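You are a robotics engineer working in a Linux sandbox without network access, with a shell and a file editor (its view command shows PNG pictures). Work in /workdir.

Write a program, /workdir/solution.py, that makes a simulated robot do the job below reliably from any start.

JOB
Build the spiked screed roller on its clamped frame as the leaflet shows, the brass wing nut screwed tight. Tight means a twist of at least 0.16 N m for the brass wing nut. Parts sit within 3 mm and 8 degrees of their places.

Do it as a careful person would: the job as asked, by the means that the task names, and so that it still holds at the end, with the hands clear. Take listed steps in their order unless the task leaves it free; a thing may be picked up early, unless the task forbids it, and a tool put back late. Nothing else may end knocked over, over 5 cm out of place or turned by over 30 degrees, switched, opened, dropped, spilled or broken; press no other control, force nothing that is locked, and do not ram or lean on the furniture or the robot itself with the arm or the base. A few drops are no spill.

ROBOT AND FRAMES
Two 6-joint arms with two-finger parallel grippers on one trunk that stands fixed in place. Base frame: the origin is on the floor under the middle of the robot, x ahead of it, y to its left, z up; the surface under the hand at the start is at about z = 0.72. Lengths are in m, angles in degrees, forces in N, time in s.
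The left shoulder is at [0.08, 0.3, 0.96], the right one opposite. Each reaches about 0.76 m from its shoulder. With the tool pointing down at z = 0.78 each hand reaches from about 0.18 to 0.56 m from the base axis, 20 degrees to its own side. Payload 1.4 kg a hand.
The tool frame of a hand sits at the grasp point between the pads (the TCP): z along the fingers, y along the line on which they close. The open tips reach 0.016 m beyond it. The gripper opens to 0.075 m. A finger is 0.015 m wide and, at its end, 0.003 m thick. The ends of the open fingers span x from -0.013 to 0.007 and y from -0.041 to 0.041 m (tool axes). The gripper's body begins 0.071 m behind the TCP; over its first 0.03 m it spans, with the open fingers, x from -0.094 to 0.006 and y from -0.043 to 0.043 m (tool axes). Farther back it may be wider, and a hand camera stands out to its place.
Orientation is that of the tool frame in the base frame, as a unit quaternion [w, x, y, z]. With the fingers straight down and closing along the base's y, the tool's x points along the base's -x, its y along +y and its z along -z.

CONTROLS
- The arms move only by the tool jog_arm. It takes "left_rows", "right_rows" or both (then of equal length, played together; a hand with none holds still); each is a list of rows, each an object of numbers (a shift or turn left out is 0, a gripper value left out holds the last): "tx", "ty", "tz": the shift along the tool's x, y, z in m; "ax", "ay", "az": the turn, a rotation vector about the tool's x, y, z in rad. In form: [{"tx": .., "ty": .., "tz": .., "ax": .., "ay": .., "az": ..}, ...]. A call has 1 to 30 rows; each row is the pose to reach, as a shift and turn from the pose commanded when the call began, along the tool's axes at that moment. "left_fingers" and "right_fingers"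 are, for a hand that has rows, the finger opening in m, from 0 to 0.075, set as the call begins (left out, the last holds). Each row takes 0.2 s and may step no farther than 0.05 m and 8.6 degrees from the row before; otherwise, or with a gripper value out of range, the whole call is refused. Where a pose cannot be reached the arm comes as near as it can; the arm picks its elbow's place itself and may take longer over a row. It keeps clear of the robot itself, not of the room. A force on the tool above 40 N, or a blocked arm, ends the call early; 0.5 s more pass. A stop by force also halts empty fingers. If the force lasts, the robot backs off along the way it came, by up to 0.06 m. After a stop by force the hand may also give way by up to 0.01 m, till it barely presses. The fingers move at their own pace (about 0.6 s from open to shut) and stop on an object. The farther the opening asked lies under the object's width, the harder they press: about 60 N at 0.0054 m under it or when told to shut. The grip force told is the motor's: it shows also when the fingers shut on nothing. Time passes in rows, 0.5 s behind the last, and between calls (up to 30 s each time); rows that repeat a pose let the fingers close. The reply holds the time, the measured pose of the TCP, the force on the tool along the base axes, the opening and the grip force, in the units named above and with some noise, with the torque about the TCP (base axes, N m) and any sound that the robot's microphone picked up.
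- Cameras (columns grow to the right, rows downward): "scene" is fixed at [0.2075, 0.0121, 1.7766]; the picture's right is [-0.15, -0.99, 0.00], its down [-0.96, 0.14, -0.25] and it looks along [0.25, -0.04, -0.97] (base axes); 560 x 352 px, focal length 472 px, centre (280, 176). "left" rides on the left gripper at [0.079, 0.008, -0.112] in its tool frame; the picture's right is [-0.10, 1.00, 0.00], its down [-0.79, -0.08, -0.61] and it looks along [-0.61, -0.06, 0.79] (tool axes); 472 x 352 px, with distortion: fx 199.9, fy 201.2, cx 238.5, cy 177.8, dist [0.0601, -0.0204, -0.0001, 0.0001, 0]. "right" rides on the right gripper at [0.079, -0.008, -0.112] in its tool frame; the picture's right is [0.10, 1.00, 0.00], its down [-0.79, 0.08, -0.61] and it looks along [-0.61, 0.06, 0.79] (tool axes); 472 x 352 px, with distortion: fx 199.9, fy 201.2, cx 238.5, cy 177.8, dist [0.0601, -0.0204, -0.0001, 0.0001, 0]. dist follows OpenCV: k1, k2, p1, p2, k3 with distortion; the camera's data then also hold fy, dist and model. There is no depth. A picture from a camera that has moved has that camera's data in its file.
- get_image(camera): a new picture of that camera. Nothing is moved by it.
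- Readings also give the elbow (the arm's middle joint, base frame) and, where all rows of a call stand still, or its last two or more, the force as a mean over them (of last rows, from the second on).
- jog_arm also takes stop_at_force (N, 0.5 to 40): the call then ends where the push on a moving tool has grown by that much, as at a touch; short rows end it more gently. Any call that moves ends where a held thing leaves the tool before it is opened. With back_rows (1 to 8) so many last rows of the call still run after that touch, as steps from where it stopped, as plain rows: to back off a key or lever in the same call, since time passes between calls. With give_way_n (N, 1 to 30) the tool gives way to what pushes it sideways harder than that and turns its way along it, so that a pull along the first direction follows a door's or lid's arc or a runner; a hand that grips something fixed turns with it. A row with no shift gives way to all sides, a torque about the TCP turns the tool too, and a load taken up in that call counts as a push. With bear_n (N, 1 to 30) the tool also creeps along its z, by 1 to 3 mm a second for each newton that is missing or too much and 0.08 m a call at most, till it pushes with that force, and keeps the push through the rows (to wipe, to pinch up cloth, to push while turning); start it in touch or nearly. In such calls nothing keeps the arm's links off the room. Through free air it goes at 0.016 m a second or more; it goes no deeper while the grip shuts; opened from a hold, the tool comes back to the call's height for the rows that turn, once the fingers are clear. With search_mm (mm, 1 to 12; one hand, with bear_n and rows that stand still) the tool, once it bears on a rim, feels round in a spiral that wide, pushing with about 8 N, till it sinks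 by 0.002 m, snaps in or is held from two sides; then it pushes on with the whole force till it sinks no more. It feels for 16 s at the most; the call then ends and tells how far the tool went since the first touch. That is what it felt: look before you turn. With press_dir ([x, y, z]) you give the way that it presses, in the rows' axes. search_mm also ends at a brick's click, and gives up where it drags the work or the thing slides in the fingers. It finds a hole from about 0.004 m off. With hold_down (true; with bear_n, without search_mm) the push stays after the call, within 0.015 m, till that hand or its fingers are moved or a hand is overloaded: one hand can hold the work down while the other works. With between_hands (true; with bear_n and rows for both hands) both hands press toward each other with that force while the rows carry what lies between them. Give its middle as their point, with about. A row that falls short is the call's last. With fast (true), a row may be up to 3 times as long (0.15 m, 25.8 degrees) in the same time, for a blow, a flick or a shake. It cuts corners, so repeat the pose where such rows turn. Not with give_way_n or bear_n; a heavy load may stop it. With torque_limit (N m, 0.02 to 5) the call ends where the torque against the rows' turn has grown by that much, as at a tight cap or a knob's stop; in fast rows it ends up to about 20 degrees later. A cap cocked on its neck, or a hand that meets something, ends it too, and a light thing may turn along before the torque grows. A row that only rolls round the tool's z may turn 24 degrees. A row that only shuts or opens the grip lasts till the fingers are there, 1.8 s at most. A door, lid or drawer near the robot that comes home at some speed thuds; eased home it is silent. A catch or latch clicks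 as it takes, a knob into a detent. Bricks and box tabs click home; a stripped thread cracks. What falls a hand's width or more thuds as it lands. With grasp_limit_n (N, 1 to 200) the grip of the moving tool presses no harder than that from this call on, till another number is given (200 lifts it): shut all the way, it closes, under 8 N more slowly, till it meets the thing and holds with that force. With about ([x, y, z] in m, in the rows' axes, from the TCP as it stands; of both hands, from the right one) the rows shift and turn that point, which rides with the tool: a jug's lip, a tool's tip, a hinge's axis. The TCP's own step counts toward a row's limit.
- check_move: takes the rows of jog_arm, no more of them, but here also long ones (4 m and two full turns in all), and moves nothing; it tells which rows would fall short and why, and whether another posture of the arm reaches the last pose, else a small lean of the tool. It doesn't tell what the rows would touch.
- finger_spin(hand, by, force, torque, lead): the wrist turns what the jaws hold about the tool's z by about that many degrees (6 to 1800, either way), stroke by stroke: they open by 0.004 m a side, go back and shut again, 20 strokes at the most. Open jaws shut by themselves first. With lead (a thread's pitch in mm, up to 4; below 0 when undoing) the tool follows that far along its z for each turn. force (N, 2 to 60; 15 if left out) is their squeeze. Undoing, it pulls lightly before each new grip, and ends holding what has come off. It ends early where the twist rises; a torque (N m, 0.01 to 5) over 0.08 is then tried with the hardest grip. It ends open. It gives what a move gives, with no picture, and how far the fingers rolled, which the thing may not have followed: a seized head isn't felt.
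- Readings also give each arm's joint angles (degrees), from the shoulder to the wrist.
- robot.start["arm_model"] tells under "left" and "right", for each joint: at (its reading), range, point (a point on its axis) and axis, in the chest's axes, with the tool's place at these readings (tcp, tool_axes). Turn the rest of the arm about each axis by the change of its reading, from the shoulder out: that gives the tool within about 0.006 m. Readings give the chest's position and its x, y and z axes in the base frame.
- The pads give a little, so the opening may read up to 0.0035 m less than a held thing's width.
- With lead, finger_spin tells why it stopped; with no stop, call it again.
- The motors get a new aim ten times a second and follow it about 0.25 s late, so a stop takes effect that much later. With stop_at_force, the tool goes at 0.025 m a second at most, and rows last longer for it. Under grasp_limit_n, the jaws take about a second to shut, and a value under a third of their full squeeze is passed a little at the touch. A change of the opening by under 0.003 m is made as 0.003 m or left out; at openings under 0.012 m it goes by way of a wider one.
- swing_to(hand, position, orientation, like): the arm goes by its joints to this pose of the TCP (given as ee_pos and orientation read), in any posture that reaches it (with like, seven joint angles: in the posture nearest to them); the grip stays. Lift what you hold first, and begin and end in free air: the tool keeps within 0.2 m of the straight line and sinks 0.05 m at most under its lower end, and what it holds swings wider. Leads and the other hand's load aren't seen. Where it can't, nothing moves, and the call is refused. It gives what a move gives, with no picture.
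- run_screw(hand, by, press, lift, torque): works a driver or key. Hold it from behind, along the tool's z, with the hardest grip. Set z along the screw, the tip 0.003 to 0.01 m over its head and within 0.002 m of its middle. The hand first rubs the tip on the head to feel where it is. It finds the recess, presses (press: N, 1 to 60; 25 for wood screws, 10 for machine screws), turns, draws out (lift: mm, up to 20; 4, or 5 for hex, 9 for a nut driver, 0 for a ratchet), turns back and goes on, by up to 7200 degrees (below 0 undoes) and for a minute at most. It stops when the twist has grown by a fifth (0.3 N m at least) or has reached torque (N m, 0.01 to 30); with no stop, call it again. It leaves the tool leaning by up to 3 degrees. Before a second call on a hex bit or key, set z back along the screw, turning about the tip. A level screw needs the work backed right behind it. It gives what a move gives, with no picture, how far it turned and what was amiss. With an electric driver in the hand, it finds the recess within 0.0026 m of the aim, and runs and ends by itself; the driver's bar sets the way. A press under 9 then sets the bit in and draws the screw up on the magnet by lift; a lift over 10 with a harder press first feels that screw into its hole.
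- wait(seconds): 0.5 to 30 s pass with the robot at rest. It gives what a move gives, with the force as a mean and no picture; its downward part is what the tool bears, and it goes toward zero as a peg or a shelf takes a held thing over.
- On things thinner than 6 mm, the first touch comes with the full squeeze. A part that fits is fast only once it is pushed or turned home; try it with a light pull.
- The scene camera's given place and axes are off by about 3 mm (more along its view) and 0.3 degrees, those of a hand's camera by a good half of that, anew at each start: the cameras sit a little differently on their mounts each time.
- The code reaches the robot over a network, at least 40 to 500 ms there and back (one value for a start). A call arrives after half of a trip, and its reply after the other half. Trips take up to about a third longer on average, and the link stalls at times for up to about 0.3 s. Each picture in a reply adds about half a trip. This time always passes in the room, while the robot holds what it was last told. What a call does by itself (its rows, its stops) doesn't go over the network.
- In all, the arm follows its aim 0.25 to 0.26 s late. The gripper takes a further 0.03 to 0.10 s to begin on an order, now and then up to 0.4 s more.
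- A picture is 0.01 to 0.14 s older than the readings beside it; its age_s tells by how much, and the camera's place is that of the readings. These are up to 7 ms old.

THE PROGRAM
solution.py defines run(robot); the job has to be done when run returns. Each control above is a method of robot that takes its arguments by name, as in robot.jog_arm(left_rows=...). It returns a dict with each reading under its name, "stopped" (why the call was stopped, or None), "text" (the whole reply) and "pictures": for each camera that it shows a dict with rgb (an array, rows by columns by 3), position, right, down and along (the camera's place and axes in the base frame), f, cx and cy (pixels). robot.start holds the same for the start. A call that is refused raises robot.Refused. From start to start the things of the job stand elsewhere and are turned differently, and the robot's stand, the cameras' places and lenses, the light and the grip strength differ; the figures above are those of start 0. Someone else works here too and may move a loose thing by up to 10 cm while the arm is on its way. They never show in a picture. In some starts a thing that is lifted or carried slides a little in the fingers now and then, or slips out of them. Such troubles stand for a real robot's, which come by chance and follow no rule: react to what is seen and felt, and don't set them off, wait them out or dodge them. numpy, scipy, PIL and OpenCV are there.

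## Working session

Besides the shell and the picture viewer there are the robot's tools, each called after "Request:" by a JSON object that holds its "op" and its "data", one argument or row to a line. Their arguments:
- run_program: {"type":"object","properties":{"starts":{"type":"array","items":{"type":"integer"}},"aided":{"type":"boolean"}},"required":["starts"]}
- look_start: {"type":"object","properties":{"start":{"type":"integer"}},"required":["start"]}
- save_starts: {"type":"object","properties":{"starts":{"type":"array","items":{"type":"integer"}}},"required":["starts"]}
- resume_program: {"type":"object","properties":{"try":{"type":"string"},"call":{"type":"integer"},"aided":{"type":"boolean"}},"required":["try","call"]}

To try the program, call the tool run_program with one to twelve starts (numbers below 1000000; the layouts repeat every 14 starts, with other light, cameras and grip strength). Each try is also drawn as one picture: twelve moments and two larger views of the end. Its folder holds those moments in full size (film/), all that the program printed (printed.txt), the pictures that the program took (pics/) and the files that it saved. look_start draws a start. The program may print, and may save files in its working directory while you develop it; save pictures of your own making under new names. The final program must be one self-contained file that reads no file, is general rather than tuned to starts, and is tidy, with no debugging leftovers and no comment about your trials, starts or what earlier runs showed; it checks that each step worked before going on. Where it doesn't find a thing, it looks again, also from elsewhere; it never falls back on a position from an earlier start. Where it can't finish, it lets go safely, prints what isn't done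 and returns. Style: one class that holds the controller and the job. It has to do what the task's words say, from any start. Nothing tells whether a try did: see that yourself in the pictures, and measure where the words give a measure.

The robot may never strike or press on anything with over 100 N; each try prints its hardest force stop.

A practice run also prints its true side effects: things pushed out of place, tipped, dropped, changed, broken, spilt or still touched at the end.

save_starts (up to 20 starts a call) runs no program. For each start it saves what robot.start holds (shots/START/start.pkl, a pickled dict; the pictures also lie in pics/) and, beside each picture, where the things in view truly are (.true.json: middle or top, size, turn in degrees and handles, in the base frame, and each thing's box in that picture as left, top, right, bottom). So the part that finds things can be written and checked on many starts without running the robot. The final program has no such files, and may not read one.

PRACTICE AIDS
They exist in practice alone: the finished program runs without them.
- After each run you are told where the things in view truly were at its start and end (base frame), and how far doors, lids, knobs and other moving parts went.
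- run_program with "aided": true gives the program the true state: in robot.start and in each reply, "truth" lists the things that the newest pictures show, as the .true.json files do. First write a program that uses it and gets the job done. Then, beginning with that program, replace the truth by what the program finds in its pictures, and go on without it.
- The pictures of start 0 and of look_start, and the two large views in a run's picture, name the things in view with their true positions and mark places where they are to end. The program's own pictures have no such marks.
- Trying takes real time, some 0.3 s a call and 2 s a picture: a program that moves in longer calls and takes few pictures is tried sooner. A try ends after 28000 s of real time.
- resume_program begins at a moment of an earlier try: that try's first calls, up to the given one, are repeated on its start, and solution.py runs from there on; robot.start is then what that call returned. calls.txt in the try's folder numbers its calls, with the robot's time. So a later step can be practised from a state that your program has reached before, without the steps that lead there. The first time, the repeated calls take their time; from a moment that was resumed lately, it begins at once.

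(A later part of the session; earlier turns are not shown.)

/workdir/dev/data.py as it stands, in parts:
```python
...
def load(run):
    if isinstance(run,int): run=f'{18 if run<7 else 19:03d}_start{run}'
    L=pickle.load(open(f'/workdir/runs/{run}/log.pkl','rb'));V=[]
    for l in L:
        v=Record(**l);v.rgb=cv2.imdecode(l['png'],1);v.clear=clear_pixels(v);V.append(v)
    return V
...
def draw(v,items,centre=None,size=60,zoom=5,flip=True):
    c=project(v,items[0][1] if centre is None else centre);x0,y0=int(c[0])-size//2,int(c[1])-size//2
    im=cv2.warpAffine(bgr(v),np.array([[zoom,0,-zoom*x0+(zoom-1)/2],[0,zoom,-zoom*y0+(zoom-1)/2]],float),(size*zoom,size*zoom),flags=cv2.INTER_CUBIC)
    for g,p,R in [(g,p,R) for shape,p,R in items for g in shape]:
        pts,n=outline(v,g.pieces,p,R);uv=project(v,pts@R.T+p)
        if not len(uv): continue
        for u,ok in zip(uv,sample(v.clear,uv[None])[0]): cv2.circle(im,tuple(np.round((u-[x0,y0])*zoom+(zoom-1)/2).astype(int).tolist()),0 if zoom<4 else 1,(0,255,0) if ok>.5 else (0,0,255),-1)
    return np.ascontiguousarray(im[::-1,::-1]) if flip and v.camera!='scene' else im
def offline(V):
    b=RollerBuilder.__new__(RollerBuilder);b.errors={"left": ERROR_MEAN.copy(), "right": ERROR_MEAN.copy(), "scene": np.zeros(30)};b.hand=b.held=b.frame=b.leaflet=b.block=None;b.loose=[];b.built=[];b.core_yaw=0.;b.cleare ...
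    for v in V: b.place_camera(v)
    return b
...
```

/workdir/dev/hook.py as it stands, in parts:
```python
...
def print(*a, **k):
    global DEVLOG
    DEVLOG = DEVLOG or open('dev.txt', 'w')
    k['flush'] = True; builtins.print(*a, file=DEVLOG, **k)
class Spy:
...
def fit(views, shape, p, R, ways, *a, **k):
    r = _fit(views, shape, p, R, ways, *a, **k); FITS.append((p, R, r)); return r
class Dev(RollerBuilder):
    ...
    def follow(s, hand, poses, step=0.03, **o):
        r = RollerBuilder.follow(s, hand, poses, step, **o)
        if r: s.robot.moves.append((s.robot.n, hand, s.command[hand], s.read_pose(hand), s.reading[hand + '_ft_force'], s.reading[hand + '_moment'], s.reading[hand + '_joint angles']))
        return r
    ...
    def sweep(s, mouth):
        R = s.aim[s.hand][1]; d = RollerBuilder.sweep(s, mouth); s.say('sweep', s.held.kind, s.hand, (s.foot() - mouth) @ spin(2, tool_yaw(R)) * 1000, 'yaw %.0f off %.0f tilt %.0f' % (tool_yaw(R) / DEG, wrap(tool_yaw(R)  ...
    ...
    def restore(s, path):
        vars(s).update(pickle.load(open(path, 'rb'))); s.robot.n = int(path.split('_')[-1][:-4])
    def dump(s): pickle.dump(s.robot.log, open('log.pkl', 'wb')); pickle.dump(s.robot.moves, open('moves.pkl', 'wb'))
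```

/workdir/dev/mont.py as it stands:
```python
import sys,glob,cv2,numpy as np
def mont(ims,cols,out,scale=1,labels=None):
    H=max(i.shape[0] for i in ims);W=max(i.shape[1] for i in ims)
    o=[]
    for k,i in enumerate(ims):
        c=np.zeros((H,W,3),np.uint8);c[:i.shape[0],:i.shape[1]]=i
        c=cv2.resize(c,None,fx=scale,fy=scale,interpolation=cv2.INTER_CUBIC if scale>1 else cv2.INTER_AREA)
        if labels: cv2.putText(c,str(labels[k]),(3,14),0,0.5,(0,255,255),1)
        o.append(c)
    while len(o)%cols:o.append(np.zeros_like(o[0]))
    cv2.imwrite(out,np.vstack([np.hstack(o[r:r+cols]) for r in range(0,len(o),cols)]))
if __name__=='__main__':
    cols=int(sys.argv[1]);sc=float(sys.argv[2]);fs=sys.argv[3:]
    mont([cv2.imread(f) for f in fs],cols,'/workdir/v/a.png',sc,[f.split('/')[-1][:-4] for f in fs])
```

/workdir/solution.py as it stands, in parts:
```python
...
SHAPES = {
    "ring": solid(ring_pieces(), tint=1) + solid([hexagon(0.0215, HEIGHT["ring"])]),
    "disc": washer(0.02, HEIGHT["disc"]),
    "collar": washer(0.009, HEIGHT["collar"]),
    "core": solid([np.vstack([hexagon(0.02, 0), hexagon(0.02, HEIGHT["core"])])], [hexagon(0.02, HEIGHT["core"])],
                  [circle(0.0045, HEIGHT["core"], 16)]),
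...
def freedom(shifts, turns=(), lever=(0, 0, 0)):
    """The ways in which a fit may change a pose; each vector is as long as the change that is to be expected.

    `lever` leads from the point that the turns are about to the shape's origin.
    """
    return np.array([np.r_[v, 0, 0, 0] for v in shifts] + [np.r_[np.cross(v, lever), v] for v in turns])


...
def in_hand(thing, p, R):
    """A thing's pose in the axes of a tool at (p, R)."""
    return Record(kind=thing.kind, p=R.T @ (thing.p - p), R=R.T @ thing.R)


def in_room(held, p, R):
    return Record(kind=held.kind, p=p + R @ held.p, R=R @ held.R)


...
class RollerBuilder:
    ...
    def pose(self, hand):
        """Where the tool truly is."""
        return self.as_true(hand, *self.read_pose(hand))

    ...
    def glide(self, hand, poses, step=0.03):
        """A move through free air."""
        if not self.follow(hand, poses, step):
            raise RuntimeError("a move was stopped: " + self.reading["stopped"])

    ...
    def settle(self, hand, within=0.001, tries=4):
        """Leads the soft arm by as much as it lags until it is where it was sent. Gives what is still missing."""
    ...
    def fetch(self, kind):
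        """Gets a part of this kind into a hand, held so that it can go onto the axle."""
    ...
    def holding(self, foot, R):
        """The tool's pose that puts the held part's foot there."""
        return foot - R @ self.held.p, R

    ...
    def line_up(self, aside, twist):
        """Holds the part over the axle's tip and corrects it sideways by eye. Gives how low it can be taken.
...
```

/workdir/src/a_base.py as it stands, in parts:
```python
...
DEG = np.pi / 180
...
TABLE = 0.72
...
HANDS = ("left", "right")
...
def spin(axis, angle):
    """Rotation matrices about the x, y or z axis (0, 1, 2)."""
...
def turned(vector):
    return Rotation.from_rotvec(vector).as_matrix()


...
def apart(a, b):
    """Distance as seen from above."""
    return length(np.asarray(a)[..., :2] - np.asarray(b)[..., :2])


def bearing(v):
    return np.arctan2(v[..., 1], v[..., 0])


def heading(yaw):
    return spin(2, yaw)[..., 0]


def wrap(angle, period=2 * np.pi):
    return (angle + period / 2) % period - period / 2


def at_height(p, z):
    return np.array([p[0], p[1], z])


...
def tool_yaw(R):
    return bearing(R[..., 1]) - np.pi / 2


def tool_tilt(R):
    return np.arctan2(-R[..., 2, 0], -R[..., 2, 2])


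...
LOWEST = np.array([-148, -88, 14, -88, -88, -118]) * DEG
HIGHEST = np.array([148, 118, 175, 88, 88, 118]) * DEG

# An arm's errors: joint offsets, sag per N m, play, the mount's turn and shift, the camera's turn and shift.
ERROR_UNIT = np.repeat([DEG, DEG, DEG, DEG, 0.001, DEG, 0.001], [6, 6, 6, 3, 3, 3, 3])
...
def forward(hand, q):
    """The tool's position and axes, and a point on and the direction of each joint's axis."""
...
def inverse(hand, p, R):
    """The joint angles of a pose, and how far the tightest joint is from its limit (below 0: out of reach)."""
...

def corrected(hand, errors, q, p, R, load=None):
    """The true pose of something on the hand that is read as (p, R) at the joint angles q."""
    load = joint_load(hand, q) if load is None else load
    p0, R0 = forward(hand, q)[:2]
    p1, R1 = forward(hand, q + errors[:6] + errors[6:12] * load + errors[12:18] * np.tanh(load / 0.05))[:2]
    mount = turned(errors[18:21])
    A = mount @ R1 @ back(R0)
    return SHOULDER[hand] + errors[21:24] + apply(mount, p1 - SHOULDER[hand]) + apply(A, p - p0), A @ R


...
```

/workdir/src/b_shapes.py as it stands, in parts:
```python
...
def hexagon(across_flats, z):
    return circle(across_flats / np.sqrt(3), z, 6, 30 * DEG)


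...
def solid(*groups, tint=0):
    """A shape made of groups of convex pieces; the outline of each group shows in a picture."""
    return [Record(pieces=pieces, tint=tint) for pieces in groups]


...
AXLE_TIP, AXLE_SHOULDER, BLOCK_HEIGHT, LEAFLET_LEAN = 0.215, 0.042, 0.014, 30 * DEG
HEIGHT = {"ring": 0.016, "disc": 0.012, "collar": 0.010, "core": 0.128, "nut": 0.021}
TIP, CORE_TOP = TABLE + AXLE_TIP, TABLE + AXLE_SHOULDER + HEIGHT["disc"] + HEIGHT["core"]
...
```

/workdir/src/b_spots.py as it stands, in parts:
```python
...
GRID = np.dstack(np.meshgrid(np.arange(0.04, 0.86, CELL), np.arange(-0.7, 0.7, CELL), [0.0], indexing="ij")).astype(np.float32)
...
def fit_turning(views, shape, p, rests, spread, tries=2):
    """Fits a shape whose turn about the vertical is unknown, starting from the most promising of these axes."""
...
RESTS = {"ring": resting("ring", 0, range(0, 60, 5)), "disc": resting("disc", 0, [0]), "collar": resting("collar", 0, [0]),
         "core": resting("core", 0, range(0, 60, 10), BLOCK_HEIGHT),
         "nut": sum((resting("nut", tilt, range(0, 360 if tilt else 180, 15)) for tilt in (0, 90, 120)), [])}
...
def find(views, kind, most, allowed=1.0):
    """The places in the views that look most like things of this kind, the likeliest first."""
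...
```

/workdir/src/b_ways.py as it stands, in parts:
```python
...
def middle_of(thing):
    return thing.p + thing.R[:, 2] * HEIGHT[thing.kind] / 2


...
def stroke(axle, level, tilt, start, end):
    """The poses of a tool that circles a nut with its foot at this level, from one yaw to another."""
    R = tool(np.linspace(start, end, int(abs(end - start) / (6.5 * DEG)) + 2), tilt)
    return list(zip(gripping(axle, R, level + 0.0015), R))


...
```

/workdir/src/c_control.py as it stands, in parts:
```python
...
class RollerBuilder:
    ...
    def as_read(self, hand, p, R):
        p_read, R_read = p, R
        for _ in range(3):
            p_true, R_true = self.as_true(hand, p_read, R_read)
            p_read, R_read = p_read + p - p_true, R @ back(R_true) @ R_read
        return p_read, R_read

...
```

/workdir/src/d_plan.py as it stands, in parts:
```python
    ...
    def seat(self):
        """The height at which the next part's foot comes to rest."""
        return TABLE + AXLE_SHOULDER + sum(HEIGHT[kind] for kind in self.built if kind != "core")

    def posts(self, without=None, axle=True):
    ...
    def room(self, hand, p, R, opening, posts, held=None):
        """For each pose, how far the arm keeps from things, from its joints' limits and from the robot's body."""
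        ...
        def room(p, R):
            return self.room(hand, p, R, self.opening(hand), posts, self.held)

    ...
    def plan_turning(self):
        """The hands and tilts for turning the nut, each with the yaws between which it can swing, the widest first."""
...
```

View /workdir/runs/024_start2/film/10_1411s.png

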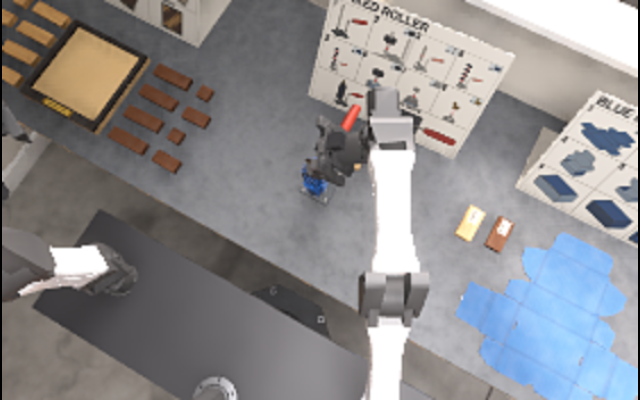

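```bash
cd /workdir && cat > /tmp/t1.py <<'E'
exec(open('/workdir/dev/data.py').read())
b=offline([]);vars(b).update(pickle.load(open('runs/024_start2/state_671.pkl','rb')));b.reading={h+'_gripper_width':.056 for h in HANDS}
print(b.aim[b.hand][0],b.hand,b.seat(),b.frame.p,b.lead)
for o in b.plan_turning(): print(o.hand,o.tilt/DEG,o.first/DEG,o.last/DEG)
for o in b.plan_turning()[:1]:
    poses=stroke(b.frame.p,TIP,o.tilt,o.last,o.first);p,R=poses[0];print(p,poses[-1][0])
    goal=(p-.06*heading(o.last)+.02*Z,R)
    print(b.room(o.hand,np.array([b.aim[o.hand][0],goal[0]]),np.array([b.aim[o.hand][1],R]),.056,b.posts()))
    print(inverse(o.hand,*b.as_read(o.hand,*goal))[0]/DEG,inverse(o.hand,*b.command[o.hand])[0]/DEG)
E
python /tmp/t1.py
```

```text
[0.45 0.12 0.97] left 0.9450000000000001 [0.46 0.05 0.72] {'left': array([ 0., -0.,  0.]), 'right': array([-0.,  0.,  0.])}
left 50.0 42.99311806375601 -107.006881936244
left 45.0 42.99311806375601 -107.006881936244
left 55.0 42.99311806375601 -107.006881936244
left 59.99999999999999 42.99311806375601 -102.00688193624399
right 59.99999999999999 111.22746148571251 -28.772538514287483
right 55.0 111.22746148571251 -23.772538514287486
right 50.0 106.22746148571252 -23.772538514287486
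right 45.0 106.22746148571252 -23.772538514287486
[0.46 0.06 0.95] [0.45 0.04 0.95]
namespace(things=array([0.03, 0.04]), joints=array([ 0.38, -0.17]), body=array([0.23, 0.24]))
[-10.88  49.96  40.43  97.57  49.32  98.59] [-18.63  28.31  71.5   66.78  29.    60.81]
```

```bash
cd /workdir
python - <<'E'
s=open('src/a_base.py').read()
s=s.replace('''HIGHEST = np.array([148, 118, 175, 88, 88, 118]) * DEG
''','''HIGHEST = np.array([148, 118, 175, 88, 88, 118]) * DEG
STIFFNESS = np.array([65, 65, 65, 8, 8, 10])
''')
s=s.replace('''def corrected(hand, errors, q, p, R, load=None):''','''def strained(hand, pose, point, force, twist=0.0):
    """Where to send the soft arm so that, if it is held at `pose`, it pushes on the point with just this force and twist."""
    p, R = pose
    _, _, points, axes = forward(hand, inverse(hand, p, R)[0])
    give = (np.cross(axes, point - points) @ force + twist * axes[:, 2]) / STIFFNESS
    return p + give @ np.cross(axes, p - points), turned(give @ axes) @ R


def corrected(hand, errors, q, p, R, load=None):''')
open('src/a_base.py','w').write(s)
E
cat > dev/tail2.py <<'E'
def rel(b, mouth): return (b.foot() - mouth) @ spin(2, tool_yaw(b.aim[b.hand][1])) * 1000
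def wig(b, R, pushes, down, side):
    foot = b.foot(); pose = b.holding(foot, R); A = spin(2, tool_yaw(R))
    b.follow(b.hand, [strained(b.hand, pose, foot, A @ [side * x, side * y, -down]) for x, y in pushes], 0.015)
STAR = [(0, 0), (1, 0), (-1, 0), (0.7, 0.7), (-0.7, -0.7), (0.7, -0.7), (-0.7, 0.7), (0, 1)]
def fsweep(b, mouth, down, span=(-0.005, 0.009)):
    hand, (p, R) = b.hand, b.aim[b.hand]
    ahead = heading(tool_yaw(R))
    centre = p + (mouth - b.foot()) @ (np.eye(3) - np.outer(R[:, 1], R[:, 1]))
    b.glide(hand, [(at_height(centre + (span[0] + 0.002) * ahead, p[2]), R), (centre + span[0] * ahead + 0.004 * Z, R)], 0.008)
    path = [strained(hand, (centre + span[0] * ahead + 0.004 * (1 - s) * Z, R), mouth, -s * s * down * Z) for s in np.linspace(0.2, 1, 5)]
    path += [strained(hand, (centre + x * ahead, R), mouth, -down * Z) for x in np.linspace(*span, 24)]
    b.glide(hand, path)
def run(robot):
    b = Dev(Spy(robot)); b.restore('/workdir/runs/024_start0/state_91.pkl')
    try:
        b.fetch('disc'); hand = b.hand; fixed = b.held
        def measure_held(view):
            b.held = fixed; p, R = b.pose(hand); part = in_room(fixed, p, R)
            f = fit([view], SHAPES['disc'], part.p, part.R, freedom([0.0015 * Z, 0.001 * R[:, 1]]), stiffness=0.01); f.kind = 'disc'; b.held = in_hand(f, p, R)
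        b.measure_held = measure_held
        mouth = at_height(b.frame.p, TIP)
        for mode, aside, down, side in ((0, 0, 3, 2.5), (1, 0, 3, 2.5), (1, 0.001, 2, 2.5), (1, -0.001, 2, 3.5), (1, 0.003, 3, 2.5), (0, -0.003, 3, 2.5), (2, 0, 1.5, 2), (2, 0.001, 4, 4)):
            b.line_up(aside, 0); R = b.aim[hand][1]
            if mode: fsweep(b, mouth, 1.5 if mode == 1 else 2.5)
            else: b.sweep(mouth)
            print('MODE', mode, aside, down, side, 'swept', rel(b, mouth), 'tilt %.1f' % (tool_tilt(b.pose(hand)[1]) / DEG))
            for k in range(2):
                wig(b, R, STAR, down, side); a = rel(b, mouth)
                wig(b, R, [(0, -1)], down, side); print('   wig', a, rel(b, mouth), 'tilt %.1f' % (tool_tilt(b.pose(hand)[1]) / DEG))
            f = b.foot(); b.glide(hand, [b.holding(f, R), b.holding(at_height(f, TIP + 0.03), R)], 0.008)
    except Exception: print(traceback.format_exc())
    b.dump()
E
cat src/*.py dev/hook.py dev/tail2.py > solution.py
```

```text
(no output)
```

Request:
{"op": "resume_program", "data": {
  "try": "024_start0",
  "call": 91
}}

```text
start 0: the program ran to its end; ended at 355 s after 132 calls; force stops 0; side effects: sr disc1 is still touched; picture: runs/028_start0/film.png
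truly, at the start (base frame, m): six-sided core middle [0.508, -0.156, 0.798], turned -96.0 degrees; spike ring middle [0.308, -0.086, 0.728], turned 174.0 degrees; spike ring middle [0.394, -0.1, 0.728], turned -7.0 degrees; spike ring middle [0.439, 0.061, 0.728], turned -27.0 degrees; spike ring middle [0.443, 0.186, 0.728], turned -119.0 degrees; spike ring middle [0.33, 0.232, 0.728], turned 45.0 degrees; spike ring middle [0.539, 0.131, 0.728], turned -2.0 degrees; spike ring middle [0.633, 0.009, 0.728], turned 121.0 degrees; spike ring middle [0.645, 0.155, 0.728], turned -83.0 degrees; end disc middle [0.574, -0.259, 0.726], turned 6.0 degrees; end disc middle [0.433, -0.184, 0.726], turned 179.0 degrees; steel collar middle [0.424, -0.308, 0.725], turned -45.0 degrees; brass wing nut middle [0.434, -0.378, 0.728], turned 26.0 degrees; square walnut block middle [0.413, 0.342, 0.73], turned -91.0 degrees; short walnut block middle [0.343, 0.325, 0.73], turned -91.0 degrees; short walnut block middle [0.483, 0.325, 0.73], turned -89.0 degrees
truly, at the end (base frame, m): spike ring middle [0.308, -0.086, 0.728], turned 174.0 degrees; spike ring middle [0.394, -0.1, 0.728], turned -7.0 degrees; spike ring middle [0.439, 0.061, 0.728], turned -27.0 degrees; spike ring middle [0.443, 0.186, 0.728], turned -119.0 degrees; spike ring middle [0.33, 0.232, 0.728], turned 45.0 degrees; spike ring middle [0.539, 0.131, 0.728], turned -2.0 degrees; spike ring middle [0.633, 0.009, 0.728], turned 121.0 degrees; spike ring middle [0.645, 0.155, 0.728], turned -83.0 degrees; end disc middle [0.47, -0.048, 0.967], turned 44.0 degrees; brass wing nut middle [0.434, -0.378, 0.728], turned 26.0 degrees; peg block middle [0.508, -0.156, 0.74], turned -96.0 degrees; long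 walnut block middle [0.343, 0.445, 0.73], turned -90.0 degrees; roller leaflet middle [0.802, 0.026, 0.853], turned -91.0 degrees; long walnut block middle [0.413, 0.445, 0.73], turned -89.0 degrees; short walnut block middle [0.343, 0.325, 0.73], turned -91.0 degrees; parquet frame middle [0.442, 0.65, 0.736], turned -90.0 degrees
truly, parts that move: blue mailer left inner wall turns from 90 (shut) to 0 (open) degrees: -0 at the start, -0 to -0 on the way, -0 at the end; blue mailer left wall top turns from 90 (shut) to 0 (open) degrees: -0 at the start, -0 to -0 on the way, -0 at the end; blue mailer left outer wall turns from 90 (shut) to 0 (open) degrees: -0 at the start, -0 to -0 on the way, -0 at the end
```

```bash
cd /workdir && cat runs/028_start0/dev.txt | grep -v -E "CHECK" | cut -c1-150
```

```text
[94 93s] approach disc right fit yaw -10 tilt 45 cost 3.8 [ 570.8 -260.1  720. ]
[95 93s] locate score 0.54 moved [2.1 0.1 0. ] 
[97 95s] approach disc right fit yaw -10 tilt 45 cost 2.6 [ 572.9 -260.4  720. ]
[103 103s] picked width 0.0378 lead [ 0.8  0.1 -0.1]
[107 108s] axle 0.42 at -0.0, miss 1.1
[109 111s] axle 0.41 at 0.4, miss 0.2
[111 119s] sweep disc right [ 1.1  0.4 -8.4] yaw 29 off -3 tilt 45
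MODE 0 0 3 2.5 swept [ 1.1  0.4 -8.4] tilt 44.0
   wig [ -0.8   2.9 -22.7] [ -0.5  -3.4 -31.8] tilt 43.8
   wig [ -0.9   2.5 -41.5] [ -0.7  -3.7 -49.2] tilt 44.1
[121 139s] axle 0.42 at 0.3, miss 2.1
[123 142s] axle 0.41 at 0.4, miss 0.9
[125 144s] axle 0.39 at 0.6, miss -0.5
[127 146s] axle 0.43 at 0.4, miss -0.8
[129 148s] axle 0.40 at 0.1, miss 0.1
MODE 1 0 3 2.5 swept [ 4.6  0.6 -1.3] tilt 44.1
   wig [ 6.8  8.1 -1.7] [ 7.3 -3.9 -1.9] tilt 45.2
   wig [ 9.5  3.1 -1.9] [10.5 -9.3 -1.9] tilt 45.3
[141 175s] axle 0.39 at -0.0, miss -0.7
MODE 1 0.001 2 2.5 swept [ 1.7  1.4 -1.1] tilt 43.7
   wig [-0.2  2.8 -8.5] [ -0.6  -3.9 -12.7] tilt 44.8
   wig [ -0.5   2.4 -17.7] [ -0.5  -3.9 -20.4] tilt 44.9
[153 201s] axle 0.38 at -0.3, miss -0.5
[155 204s] axle 0.42 at -0.0, miss 1.1
MODE 1 -0.001 2 3.5 swept [  0.6  -1.1 -11. ] tilt 42.3
   wig [ -0.3   3.1 -21.3] [ -0.2  -4.3 -26.7] tilt 44.9
   wig [ -0.2   3.3 -34.8] [ -0.1  -4.7 -39.5] tilt 44.7
[166 234s] axle 0.41 at 0.4, miss 0.1
[168 236s] axle 0.39 at 0.5, miss -1.1
[170 238s] axle 0.48 at 0.4, miss -4.4
[172 240s] axle 0.44 at -0.2, miss -3.5
MODE 1 0.003 3 2.5 swept [ 5.4  4.3 -1.2] tilt 44.1
   wig [ 6.6 14.4 -1.8] [ 6.6  3.9 -2.2] tilt 45.4
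   wig [ 8.6 14.4 -1.9] [ 8.5  1.9 -2.2] tilt 45.4
[185 267s] axle 0.40 at 0.1, miss 2.6
[187 276s] sweep disc right [ 1.2 -1.4 -5.7] yaw 29 off -3 tilt 45
MODE 0 -0.003 3 2.5 swept [ 1.2 -1.4 -5.7] tilt 44.0
   wig [ -0.9   2.  -14.4] [ -0.7  -4.3 -19.5] tilt 44.0
   wig [ -0.9   1.9 -27.1] [ -0.8  -4.2 -29.3] tilt 43.9
[198 296s] axle 0.42 at -0.3, miss -0.5
MODE 2 0 1.5 2 swept [ -0.7  -0.9 -15.7] tilt 42.0
   wig [  0.    2.5 -22. ] [ -0.4  -3.5 -25.9] tilt 44.4
   wig [ -0.2   2.3 -31. ] [ -0.2  -3.5 -32.4] tilt 44.4
[209 320s] axle 0.44 at 0.2, miss 0.4
[211 323s] axle 0.43 at 0.3, miss -0.1
[213 325s] axle 0.44 at 0.3, miss -2.0
[215 328s] axle 0.39 at 0.4, miss -0.8
MODE 2 0.001 4 4 swept [ 4.7  2.  -2. ] tilt 44.2
   wig [ 8.6 19.9 -1.7] [ 9.2  1.1 -2.9] tilt 44.9
   wig [11.8 17.  -1.7] [11.1 -4.5 -2.2] tilt 44.5
```

```bash
cd /workdir && cat > dev/tail2.py <<'E'
def rel(b, mouth): return (b.foot() - mouth) @ spin(2, tool_yaw(b.aim[b.hand][1])) * 1000
def wig(b, R, pushes, down, side):
    foot = b.foot(); pose = b.holding(foot, R); A = spin(2, tool_yaw(R))
    b.follow(b.hand, [strained(b.hand, pose, foot, A @ [side * x, side * y, -down]) for x, y in pushes], 0.015)
STAR = [(0, 0), (1, 0), (-1, 0), (0.7, 0.7), (-0.7, -0.7), (0.7, -0.7), (-0.7, 0.7), (0, 1)]
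def tsweep(b, mouth, R, aside, lean, down, push):
    hand = b.hand; A = spin(2, tool_yaw(R))
    def at(x, z, l, fx, fz):
        point = mouth + A @ [x, aside, z]
        return strained(hand, b.holding(point, turned(-l * DEG * R[:, 1]) @ R), point, A @ [fx, 0, -fz])
    b.glide(hand, [at(-0.004, 0.02, lean, 0, 0), at(-0.004, 0.006, lean, 0, 0)], 0.008); b.settle(hand, 0.001, 2); o = [rel(b, mouth)]
    path = [at(-0.004, 0.005 * (1 - s), lean, 0, s * s * down) for s in np.linspace(0.2, 1, 5)]
    path += [at(-0.004 + 0.008 * s, 0, lean, push * s, down) for s in np.linspace(0, 1, 14)]
    b.glide(hand, path); o.append(rel(b, mouth))
    b.glide(hand, [at(0.004 - 0.003 * s, 0, lean * (1 - s), push * (1 - 0.5 * s), down + s) for s in np.linspace(0, 1, 8)]); o.append(rel(b, mouth))
    return o
def run(robot):
    b = Dev(Spy(robot)); b.restore('/workdir/runs/024_start0/state_91.pkl')
    try:
        b.fetch('disc'); hand = b.hand; fixed = b.held
        def measure_held(view):
            b.held = fixed; p, R = b.pose(hand); part = in_room(fixed, p, R)
            f = fit([view], SHAPES['disc'], part.p, part.R, freedom([0.0015 * Z, 0.001 * R[:, 1]]), stiffness=0.01); f.kind = 'disc'; b.held = in_hand(f, p, R)
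        b.measure_held = measure_held
        mouth = at_height(b.frame.p, TIP)
        b.line_up(0, 0); R = b.aim[hand][1]
        for lean, down, push in ((10, 2, 2), (10, 3, 3), (15, 2.5, 2.5)):
          for aside in (0, 1.5, -2.5, 3, -4):
            print('LEAN', lean, down, push, aside, *tsweep(b, mouth, R, aside / 1000, lean, down, push))
            wig(b, R, STAR, 3, 2.5); a = rel(b, mouth)
            wig(b, R, [(0, -1)], 3, 2.5); print('   wig', a, rel(b, mouth), 'tilt %.1f' % (tool_tilt(b.pose(hand)[1]) / DEG))
            f = b.foot(); b.glide(hand, [b.holding(f, R), b.holding(at_height(f, TIP + 0.03), R)], 0.008)
    except Exception: print(traceback.format_exc())
    b.dump()
E
cat src/*.py dev/hook.py dev/tail2.py > solution.py
```

```text
(no output)
```

Request:
{"op": "resume_program", "data": {
  "try": "024_start0",
  "call": 91
}}

```text
start 0: the program ran to its end; ended at 384 s after 125 calls; force stops 0; side effects: sr disc1 is still touched; picture: runs/029_start0/film.png
truly, at the start (base frame, m): six-sided core middle [0.508, -0.156, 0.798], turned -96.0 degrees; spike ring middle [0.308, -0.086, 0.728], turned 174.0 degrees; spike ring middle [0.394, -0.1, 0.728], turned -7.0 degrees; spike ring middle [0.439, 0.061, 0.728], turned -27.0 degrees; spike ring middle [0.443, 0.186, 0.728], turned -119.0 degrees; spike ring middle [0.33, 0.232, 0.728], turned 45.0 degrees; spike ring middle [0.539, 0.131, 0.728], turned -2.0 degrees; spike ring middle [0.633, 0.009, 0.728], turned 121.0 degrees; spike ring middle [0.645, 0.155, 0.728], turned -83.0 degrees; end disc middle [0.574, -0.259, 0.726], turned 6.0 degrees; end disc middle [0.433, -0.184, 0.726], turned 179.0 degrees; steel collar middle [0.424, -0.308, 0.725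], turned -45.0 degrees; brass wing nut middle [0.434, -0.378, 0.728], turned 26.0 degrees; square walnut block middle [0.413, 0.342, 0.73], turned -91.0 degrees; short walnut block middle [0.343, 0.325, 0.73], turned -91.0 degrees; short walnut block middle [0.483, 0.325, 0.73], turned -89.0 degrees
truly, at the end (base frame, m): six-sided core middle [0.508, -0.156, 0.798], turned -96.0 degrees; spike ring middle [0.308, -0.086, 0.728], turned 174.0 degrees; spike ring middle [0.394, -0.1, 0.728], turned -7.0 degrees; spike ring middle [0.439, 0.061, 0.728], turned -27.0 degrees; spike ring middle [0.443, 0.186, 0.728], turned -119.0 degrees; spike ring middle [0.33, 0.232, 0.728], turned 45.0 degrees; spike ring middle [0.539, 0.131, 0.728], turned -2.0 degrees; spike ring middle [0.633, 0.009, 0.728], turned 121.0 degrees; spike ring middle [0.645, 0.155, 0.728], turned -83.0 degrees; end disc middle [0.456, -0.052, 0.968], turned 45.0 degrees; brass wing nut middle [0.434, -0.378, 0.728], turned 26.0 degrees; long walnut block middle [0.343, 0.445, 0.73], turned -90.0 degrees; long walnut block middle [0.413, 0.445, 0.73], turned -89.0 degrees; short walnut block middle [0.343, 0.325, 0.73], turned -91.0 degrees; roller leaflet middle [0.802, 0.026, 0.853], turned -91.0 degrees; parquet frame middle [0.442, 0.65, 0.736], turned -90.0 degrees
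truly, parts that move: blue mailer left front ear turns from 90 (shut) to 0 (open) degrees: -0 at the start, -0 to -0 on the way, -0 at the end
```

```bash
cd /workdir && cat runs/029_start0/dev.txt | grep -v -E "CHECK" | cut -c1-150
```

```text
[94 93s] approach disc right fit yaw -10 tilt 45 cost 3.8 [ 570.8 -260.1  720. ]
[95 93s] locate score 0.54 moved [2.1 0.2 0. ] 
[97 95s] approach disc right fit yaw -10 tilt 45 cost 2.6 [ 572.9 -260.3  720. ]
[103 103s] picked width 0.0378 lead [ 1.  -0.3 -0.2]
[109 110s] axle 0.42 at 0.5, miss -0.6
[111 112s] axle 0.41 at 0.4, miss -0.1
LEAN 10 2 2 0 [-3.8  0.1  7.1] [ 1.2  0.2 -6.7] [-0.6  0.1 -9.9]
   wig [ -0.5   2.9 -20.2] [ -0.4  -3.7 -25.5] tilt 44.2
LEAN 10 2 2 1.5 [-3.   1.5  5.7] [ 1.5  0.3 -7.5] [-0.6 -0.7 -9.7]
   wig [ -0.4   2.6 -21.7] [ -0.4  -4.1 -28.6] tilt 44.1
LEAN 10 2 2 -2.5 [-2.8 -3.3  7. ] [ 1.1 -2.  -9.5] [ -0.6  -2.2 -12.2]
   wig [ -0.4   2.5 -25.1] [ -0.4  -3.7 -34.7] tilt 43.7
LEAN 10 2 2 3 [-4.   3.   4.8] [ 5.1  2.2 -0.1] [ 3.5  3.5 -2.2]
   wig [ 4.2 10.4 -2.4] [ 4.3 -1.4 -2.2] tilt 45.4
LEAN 10 2 2 -4 [-4.3 -4.   4.6] [ 1.6 -3.4 -1.5] [ -0.4  -1.9 -10.8]
   wig [ -0.3   2.6 -22.6] [ -0.3  -3.7 -33.2] tilt 44.0
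LEAN 10 3 3 0 [-3.6  0.6  5.8] [  1.5  -1.4 -11.2] [ -0.5  -1.7 -16.6]
   wig [ -0.6   2.1 -28.5] [ -0.5  -3.9 -33.4] tilt 44.6
LEAN 10 3 3 1.5 [-4.2  1.7  6.9] [  1.4   0.2 -11.1] [ -0.8  -0.2 -15.7]
   wig [ -0.6   2.7 -29.1] [ -0.2  -4.1 -38. ] tilt 44.4
LEAN 10 3 3 -2.5 [-4.5 -2.6  4.2] [  1.4  -1.7 -11.5] [ -0.8  -1.4 -15.4]
   wig [ -0.6   2.6 -27.3] [ -0.3  -3.9 -35.7] tilt 44.5
LEAN 10 3 3 3 [-3.6  3.7  4.8] [ 6.   2.7 -0.1] [ 5.7  2.6 -2. ]
   wig [ 7.8 12.9 -2.2] [ 8.1  0.3 -2.1] tilt 45.5
LEAN 10 3 3 -4 [-4.1 -4.3  5.4] [ 6.4 -5.6  0.4] [ 6.2 -3.8 -2.3]
   wig [ 9.3  4.5 -1.8] [11.  -6.7 -2.4] tilt 45.3
LEAN 15 2.5 2.5 0 [-5.5 -0.3  1.6] [ 1.1 -1.4 -7.2] [ -0.6  -1.7 -10. ]
   wig [ -0.9   2.3 -19.5] [ -0.5  -3.8 -24.6] tilt 44.5
LEAN 15 2.5 2.5 1.5 [-4.7  1.6  6.8] [ 1.4 -1.5 -8.4] [ -0.7  -0.5 -12.7]
   wig [ -0.8   2.5 -25.3] [ -0.3  -3.9 -33.2] tilt 44.3
LEAN 15 2.5 2.5 -2.5 [-3.7 -2.6  7.1] [ 1.4 -2.4 -8.8] [ -0.5  -2.4 -12.7]
   wig [ -0.6   2.1 -25.4] [ -0.5  -3.9 -33.3] tilt 44.3
LEAN 15 2.5 2.5 3 [-3.2  3.2  6. ] [ 2.5  2.1 -0. ] [ 2.8  1.8 -2. ]
   wig [ 4.2 10.7 -2.2] [ 4.1 -3.3 -1.9] tilt 45.4
LEAN 15 2.5 2.5 -4 [-4.3 -3.2  6.8] [ 1.3 -1.4 -8.1] [ -0.6  -2.5 -12.3]
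   wig [ -0.9   2.4 -24.6] [ -0.6  -3.9 -30. ] tilt 44.7
```

```bash
cd /workdir
cat > /tmp/t2.py <<'E'
exec(open('/workdir/dev/data.py').read())
ims=[]
for run in ('024_start0','024_start2','025_start0'):
    prev=None;out=[]
    for v in load(run):
        if v.tag=='line_up' and v.held['kind']=='ring' and (prev!='line_up' or v.n%5==0):
            t=[t for t in v.truth if 'core' in t['name']]
            if not t: continue
            fp=v.frame['p'];seat=TABLE+AXLE_SHOULDER+sum(HEIGHT[k] for k in v.built if k!='core')
            across=heading(bearing(fp-v.p)+np.pi/2);r=[]
            for shape in (solid([hexagon(.02,0)]), solid([hexagon(.02,0)],[np.vstack([hexagon(.02,0),hexagon(.02,seat-CORE_TOP)])])):
                fs=[fit([v],shape,at_height(fp,CORE_TOP),spin(2,v.core_yaw+d*DEG),freedom([.001*across,.001*Z],[5*DEG*Z]),(.9,.5)) for d in (0,-15,15,30)]
                f=max(fs,key=lambda f:f.score)
                r.append('%5.1f (%.2f/%.2f)'%(wrap(bearing(f.R[:,0])/DEG-t[0]['yaw'],60),f.score,min(g.score for g in fs)))
            print(run,v.n,len(v.built),'dead %5.1f'%wrap(v.core_yaw/DEG-t[0]['yaw'],60),*r)
            if prev!='line_up' and len(ims)<16: ims.append(draw(v,[(shape,f.p,f.R)],f.p,50,3))
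        prev=v.tag
cv2.imwrite('v/a.png',np.vstack([np.hstack(ims[:8]),np.hstack(ims[8:])]))
E
python /tmp/t2.py
```

```text
024_start0 181 2 dead   0.2   2.8 (0.39/0.16)   5.5 (0.42/0.36)
024_start0 185 2 dead   0.2   3.9 (0.30/0.16)   0.9 (0.38/0.32)
024_start0 212 3 dead  -0.3  -0.7 (0.41/0.20)  -0.9 (0.48/0.31)
024_start0 250 4 dead  -0.3  -0.3 (0.38/0.23)  -3.1 (0.49/0.39)
024_start0 285 5 dead   0.1   1.7 (0.40/0.23)  -1.0 (0.49/0.44)
024_start0 295 5 dead  -0.9  -2.4 (0.40/0.26)  -1.7 (0.47/0.37)
024_start0 305 5 dead  -1.9  -3.5 (0.38/0.26)  -2.0 (0.45/0.38)
024_start0 344 6 dead  -1.3   0.0 (0.40/0.21)  -6.1 (0.45/0.40)
024_start0 434 7 dead  -0.4  -1.8 (0.43/0.24)   0.3 (0.47/0.34)
024_start0 464 8 dead  -1.8   4.7 (0.44/0.28)   1.0 (0.49/0.35)
024_start0 501 9 dead   1.3  -1.5 (0.36/0.14)  -0.1 (0.43/0.25)
024_start2 197 2 dead   4.8   2.0 (0.35/0.30)  -4.0 (0.43/0.36)
024_start2 246 3 dead  -0.5   1.9 (0.36/0.24)   2.1 (0.42/0.32)
024_start2 298 4 dead  -0.1  -0.8 (0.36/0.20)   0.1 (0.43/0.34)
024_start2 300 4 dead  -0.1  -1.8 (0.39/0.21)  -0.4 (0.44/0.34)
024_start2 327 5 dead  -0.2   0.9 (0.35/0.24)  -3.9 (0.42/0.37)
024_start2 340 5 dead  -0.2  -1.7 (0.33/0.21)  -1.9 (0.41/0.31)
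024_start2 394 6 dead   0.2  -0.3 (0.33/0.23)  -0.8 (0.44/0.38)
024_start2 440 6 dead  -2.8   1.6 (0.35/0.20)  -3.6 (0.44/0.34)
024_start2 482 7 dead  -1.7   4.9 (0.45/0.21)   2.0 (0.47/0.31)
024_start2 509 8 dead  -0.3  -2.5 (0.46/0.20)  -2.4 (0.46/0.38)
024_start2 535 9 dead  -0.1   0.7 (0.41/0.21)   0.4 (0.43/0.25)
025_start0 178 2 dead   0.2  -2.7 (0.40/0.22)  -3.9 (0.45/0.35)
025_start0 180 2 dead   0.2  -2.3 (0.35/0.22)  -3.9 (0.43/0.38)
025_start0 209 3 dead  -1.6  -2.5 (0.46/0.19)  -2.0 (0.51/0.33)
```

View /workdir/v/a.png

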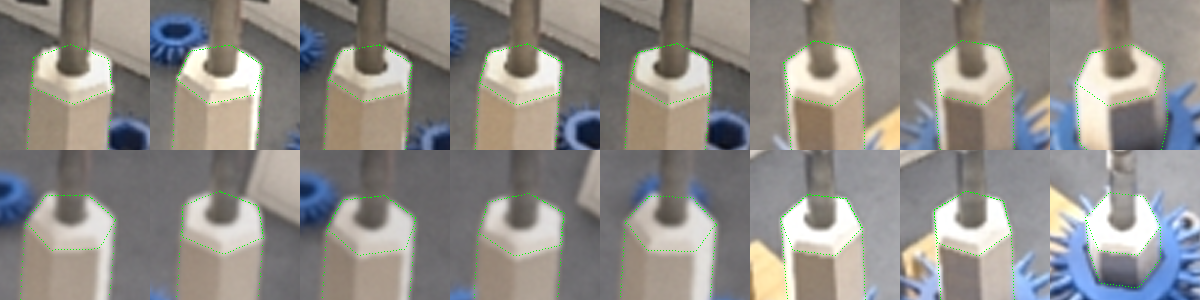

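```bash
cd /workdir && cat > /tmp/t3.py <<'E'
exec(open('/workdir/dev/data.py').read())
import time
NAME = dict(ring='spike ring', disc='end disc', collar='steel collar', core='six-sided core', nut='brass wing nut')
rng=np.random.default_rng(0);T={k:[] for k in NAME};F={k:[] for k in NAME};G={k:[] for k in NAME}
for run in ('024_start0','024_start1','024_start2','024_start3'):
    for v in load(run):
        if v.tag!='locate': continue
        p,R=v.tool;cands=[t for t in v.truth if any(t['name'].endswith(n) for n in NAME.values())]
        t=min(cands,key=lambda t:apart(t['centre'],p+.03*heading(tool_yaw(R))));kind=[k for k in NAME if t['name'].endswith(NAME[k])][0]
        c=at_height(t['centre'],TABLE);t0=time.time()
        fs=find([v],kind,3,apart(GRID,c)<.1);dt=time.time()-t0
        for f in fs:
            ok=min(apart(middle_of(f),u['centre']) for u in cands if u['name'].endswith(NAME[kind]))<.013
            (T if ok else F)[kind].append(round(float(f.score),2))
        for k in NAME:
            if k!='ring' or rng.random()<.3:
                q=c+rng.uniform(.01,.05)*heading(rng.uniform(0,6.3))+.01*heading(0)
                if k!=kind or apart(q,c)>.012: G[k].append(round(float(fit_turning([v],SHAPES[k],q,RESTS[k],.0025).score),2))
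for k in NAME: print(k,'true',sorted(T[k]),'\n  false cue',sorted(F[k])[::-1][:8],'\n  random',sorted(G[k])[::-1][:10])
print(dt)
E
python /tmp/t3.py
```

```text
ring true [0.13, 0.19, 0.23, 0.25, 0.28, 0.29, 0.31, 0.31, 0.32, 0.34, 0.36, 0.38, 0.39, 0.4, 0.42, 0.42, 0.43, 0.43, 0.44, 0.46, 0.46, 0.46, 0.46, 0.47, 0.47, 0.47, 0.48, 0.48, 0.48, 0.49, 0.49, 0.5, 0.5, 0.51, 0.51] 
  false cue [0.16, 0.14, 0.12, 0.08, 0.06, 0.05, 0.04, 0.03] 
  random [0.1, 0.07, 0.05, 0.04, 0.03, 0.02, 0.02, 0.02, 0.02]
disc true [0.53, 0.54, 0.54, 0.64, 0.66, 0.67, 0.73, 0.77] 
  false cue [0.3, 0.26, 0.25, 0.25, 0.24, 0.24, 0.23, 0.15] 
  random [0.53, 0.2, 0.17, 0.15, 0.15, 0.14, 0.13, 0.13, 0.12, 0.11]
collar true [0.6, 0.68] 
  false cue [0.26, 0.26, 0.26, 0.24] 
  random [0.31, 0.28, 0.26, 0.25, 0.23, 0.23, 0.22, 0.22, 0.21, 0.19]
core true [0.0, 0.0, 0.49] 
  false cue [0.35, 0.2, 0.0, 0.0, 0.0, 0.0] 
  random [0.31, 0.3, 0.21, 0.2, 0.15, 0.15, 0.13, 0.12, 0.1, 0.09]
nut true [0.22, 0.3, 0.44, 0.46, 0.47, 0.49, 0.6, 0.62] 
  false cue [0.13] 
  random [0.25, 0.23, 0.2, 0.19, 0.18, 0.17, 0.17, 0.16, 0.16, 0.15]
0.5888152122497559
```

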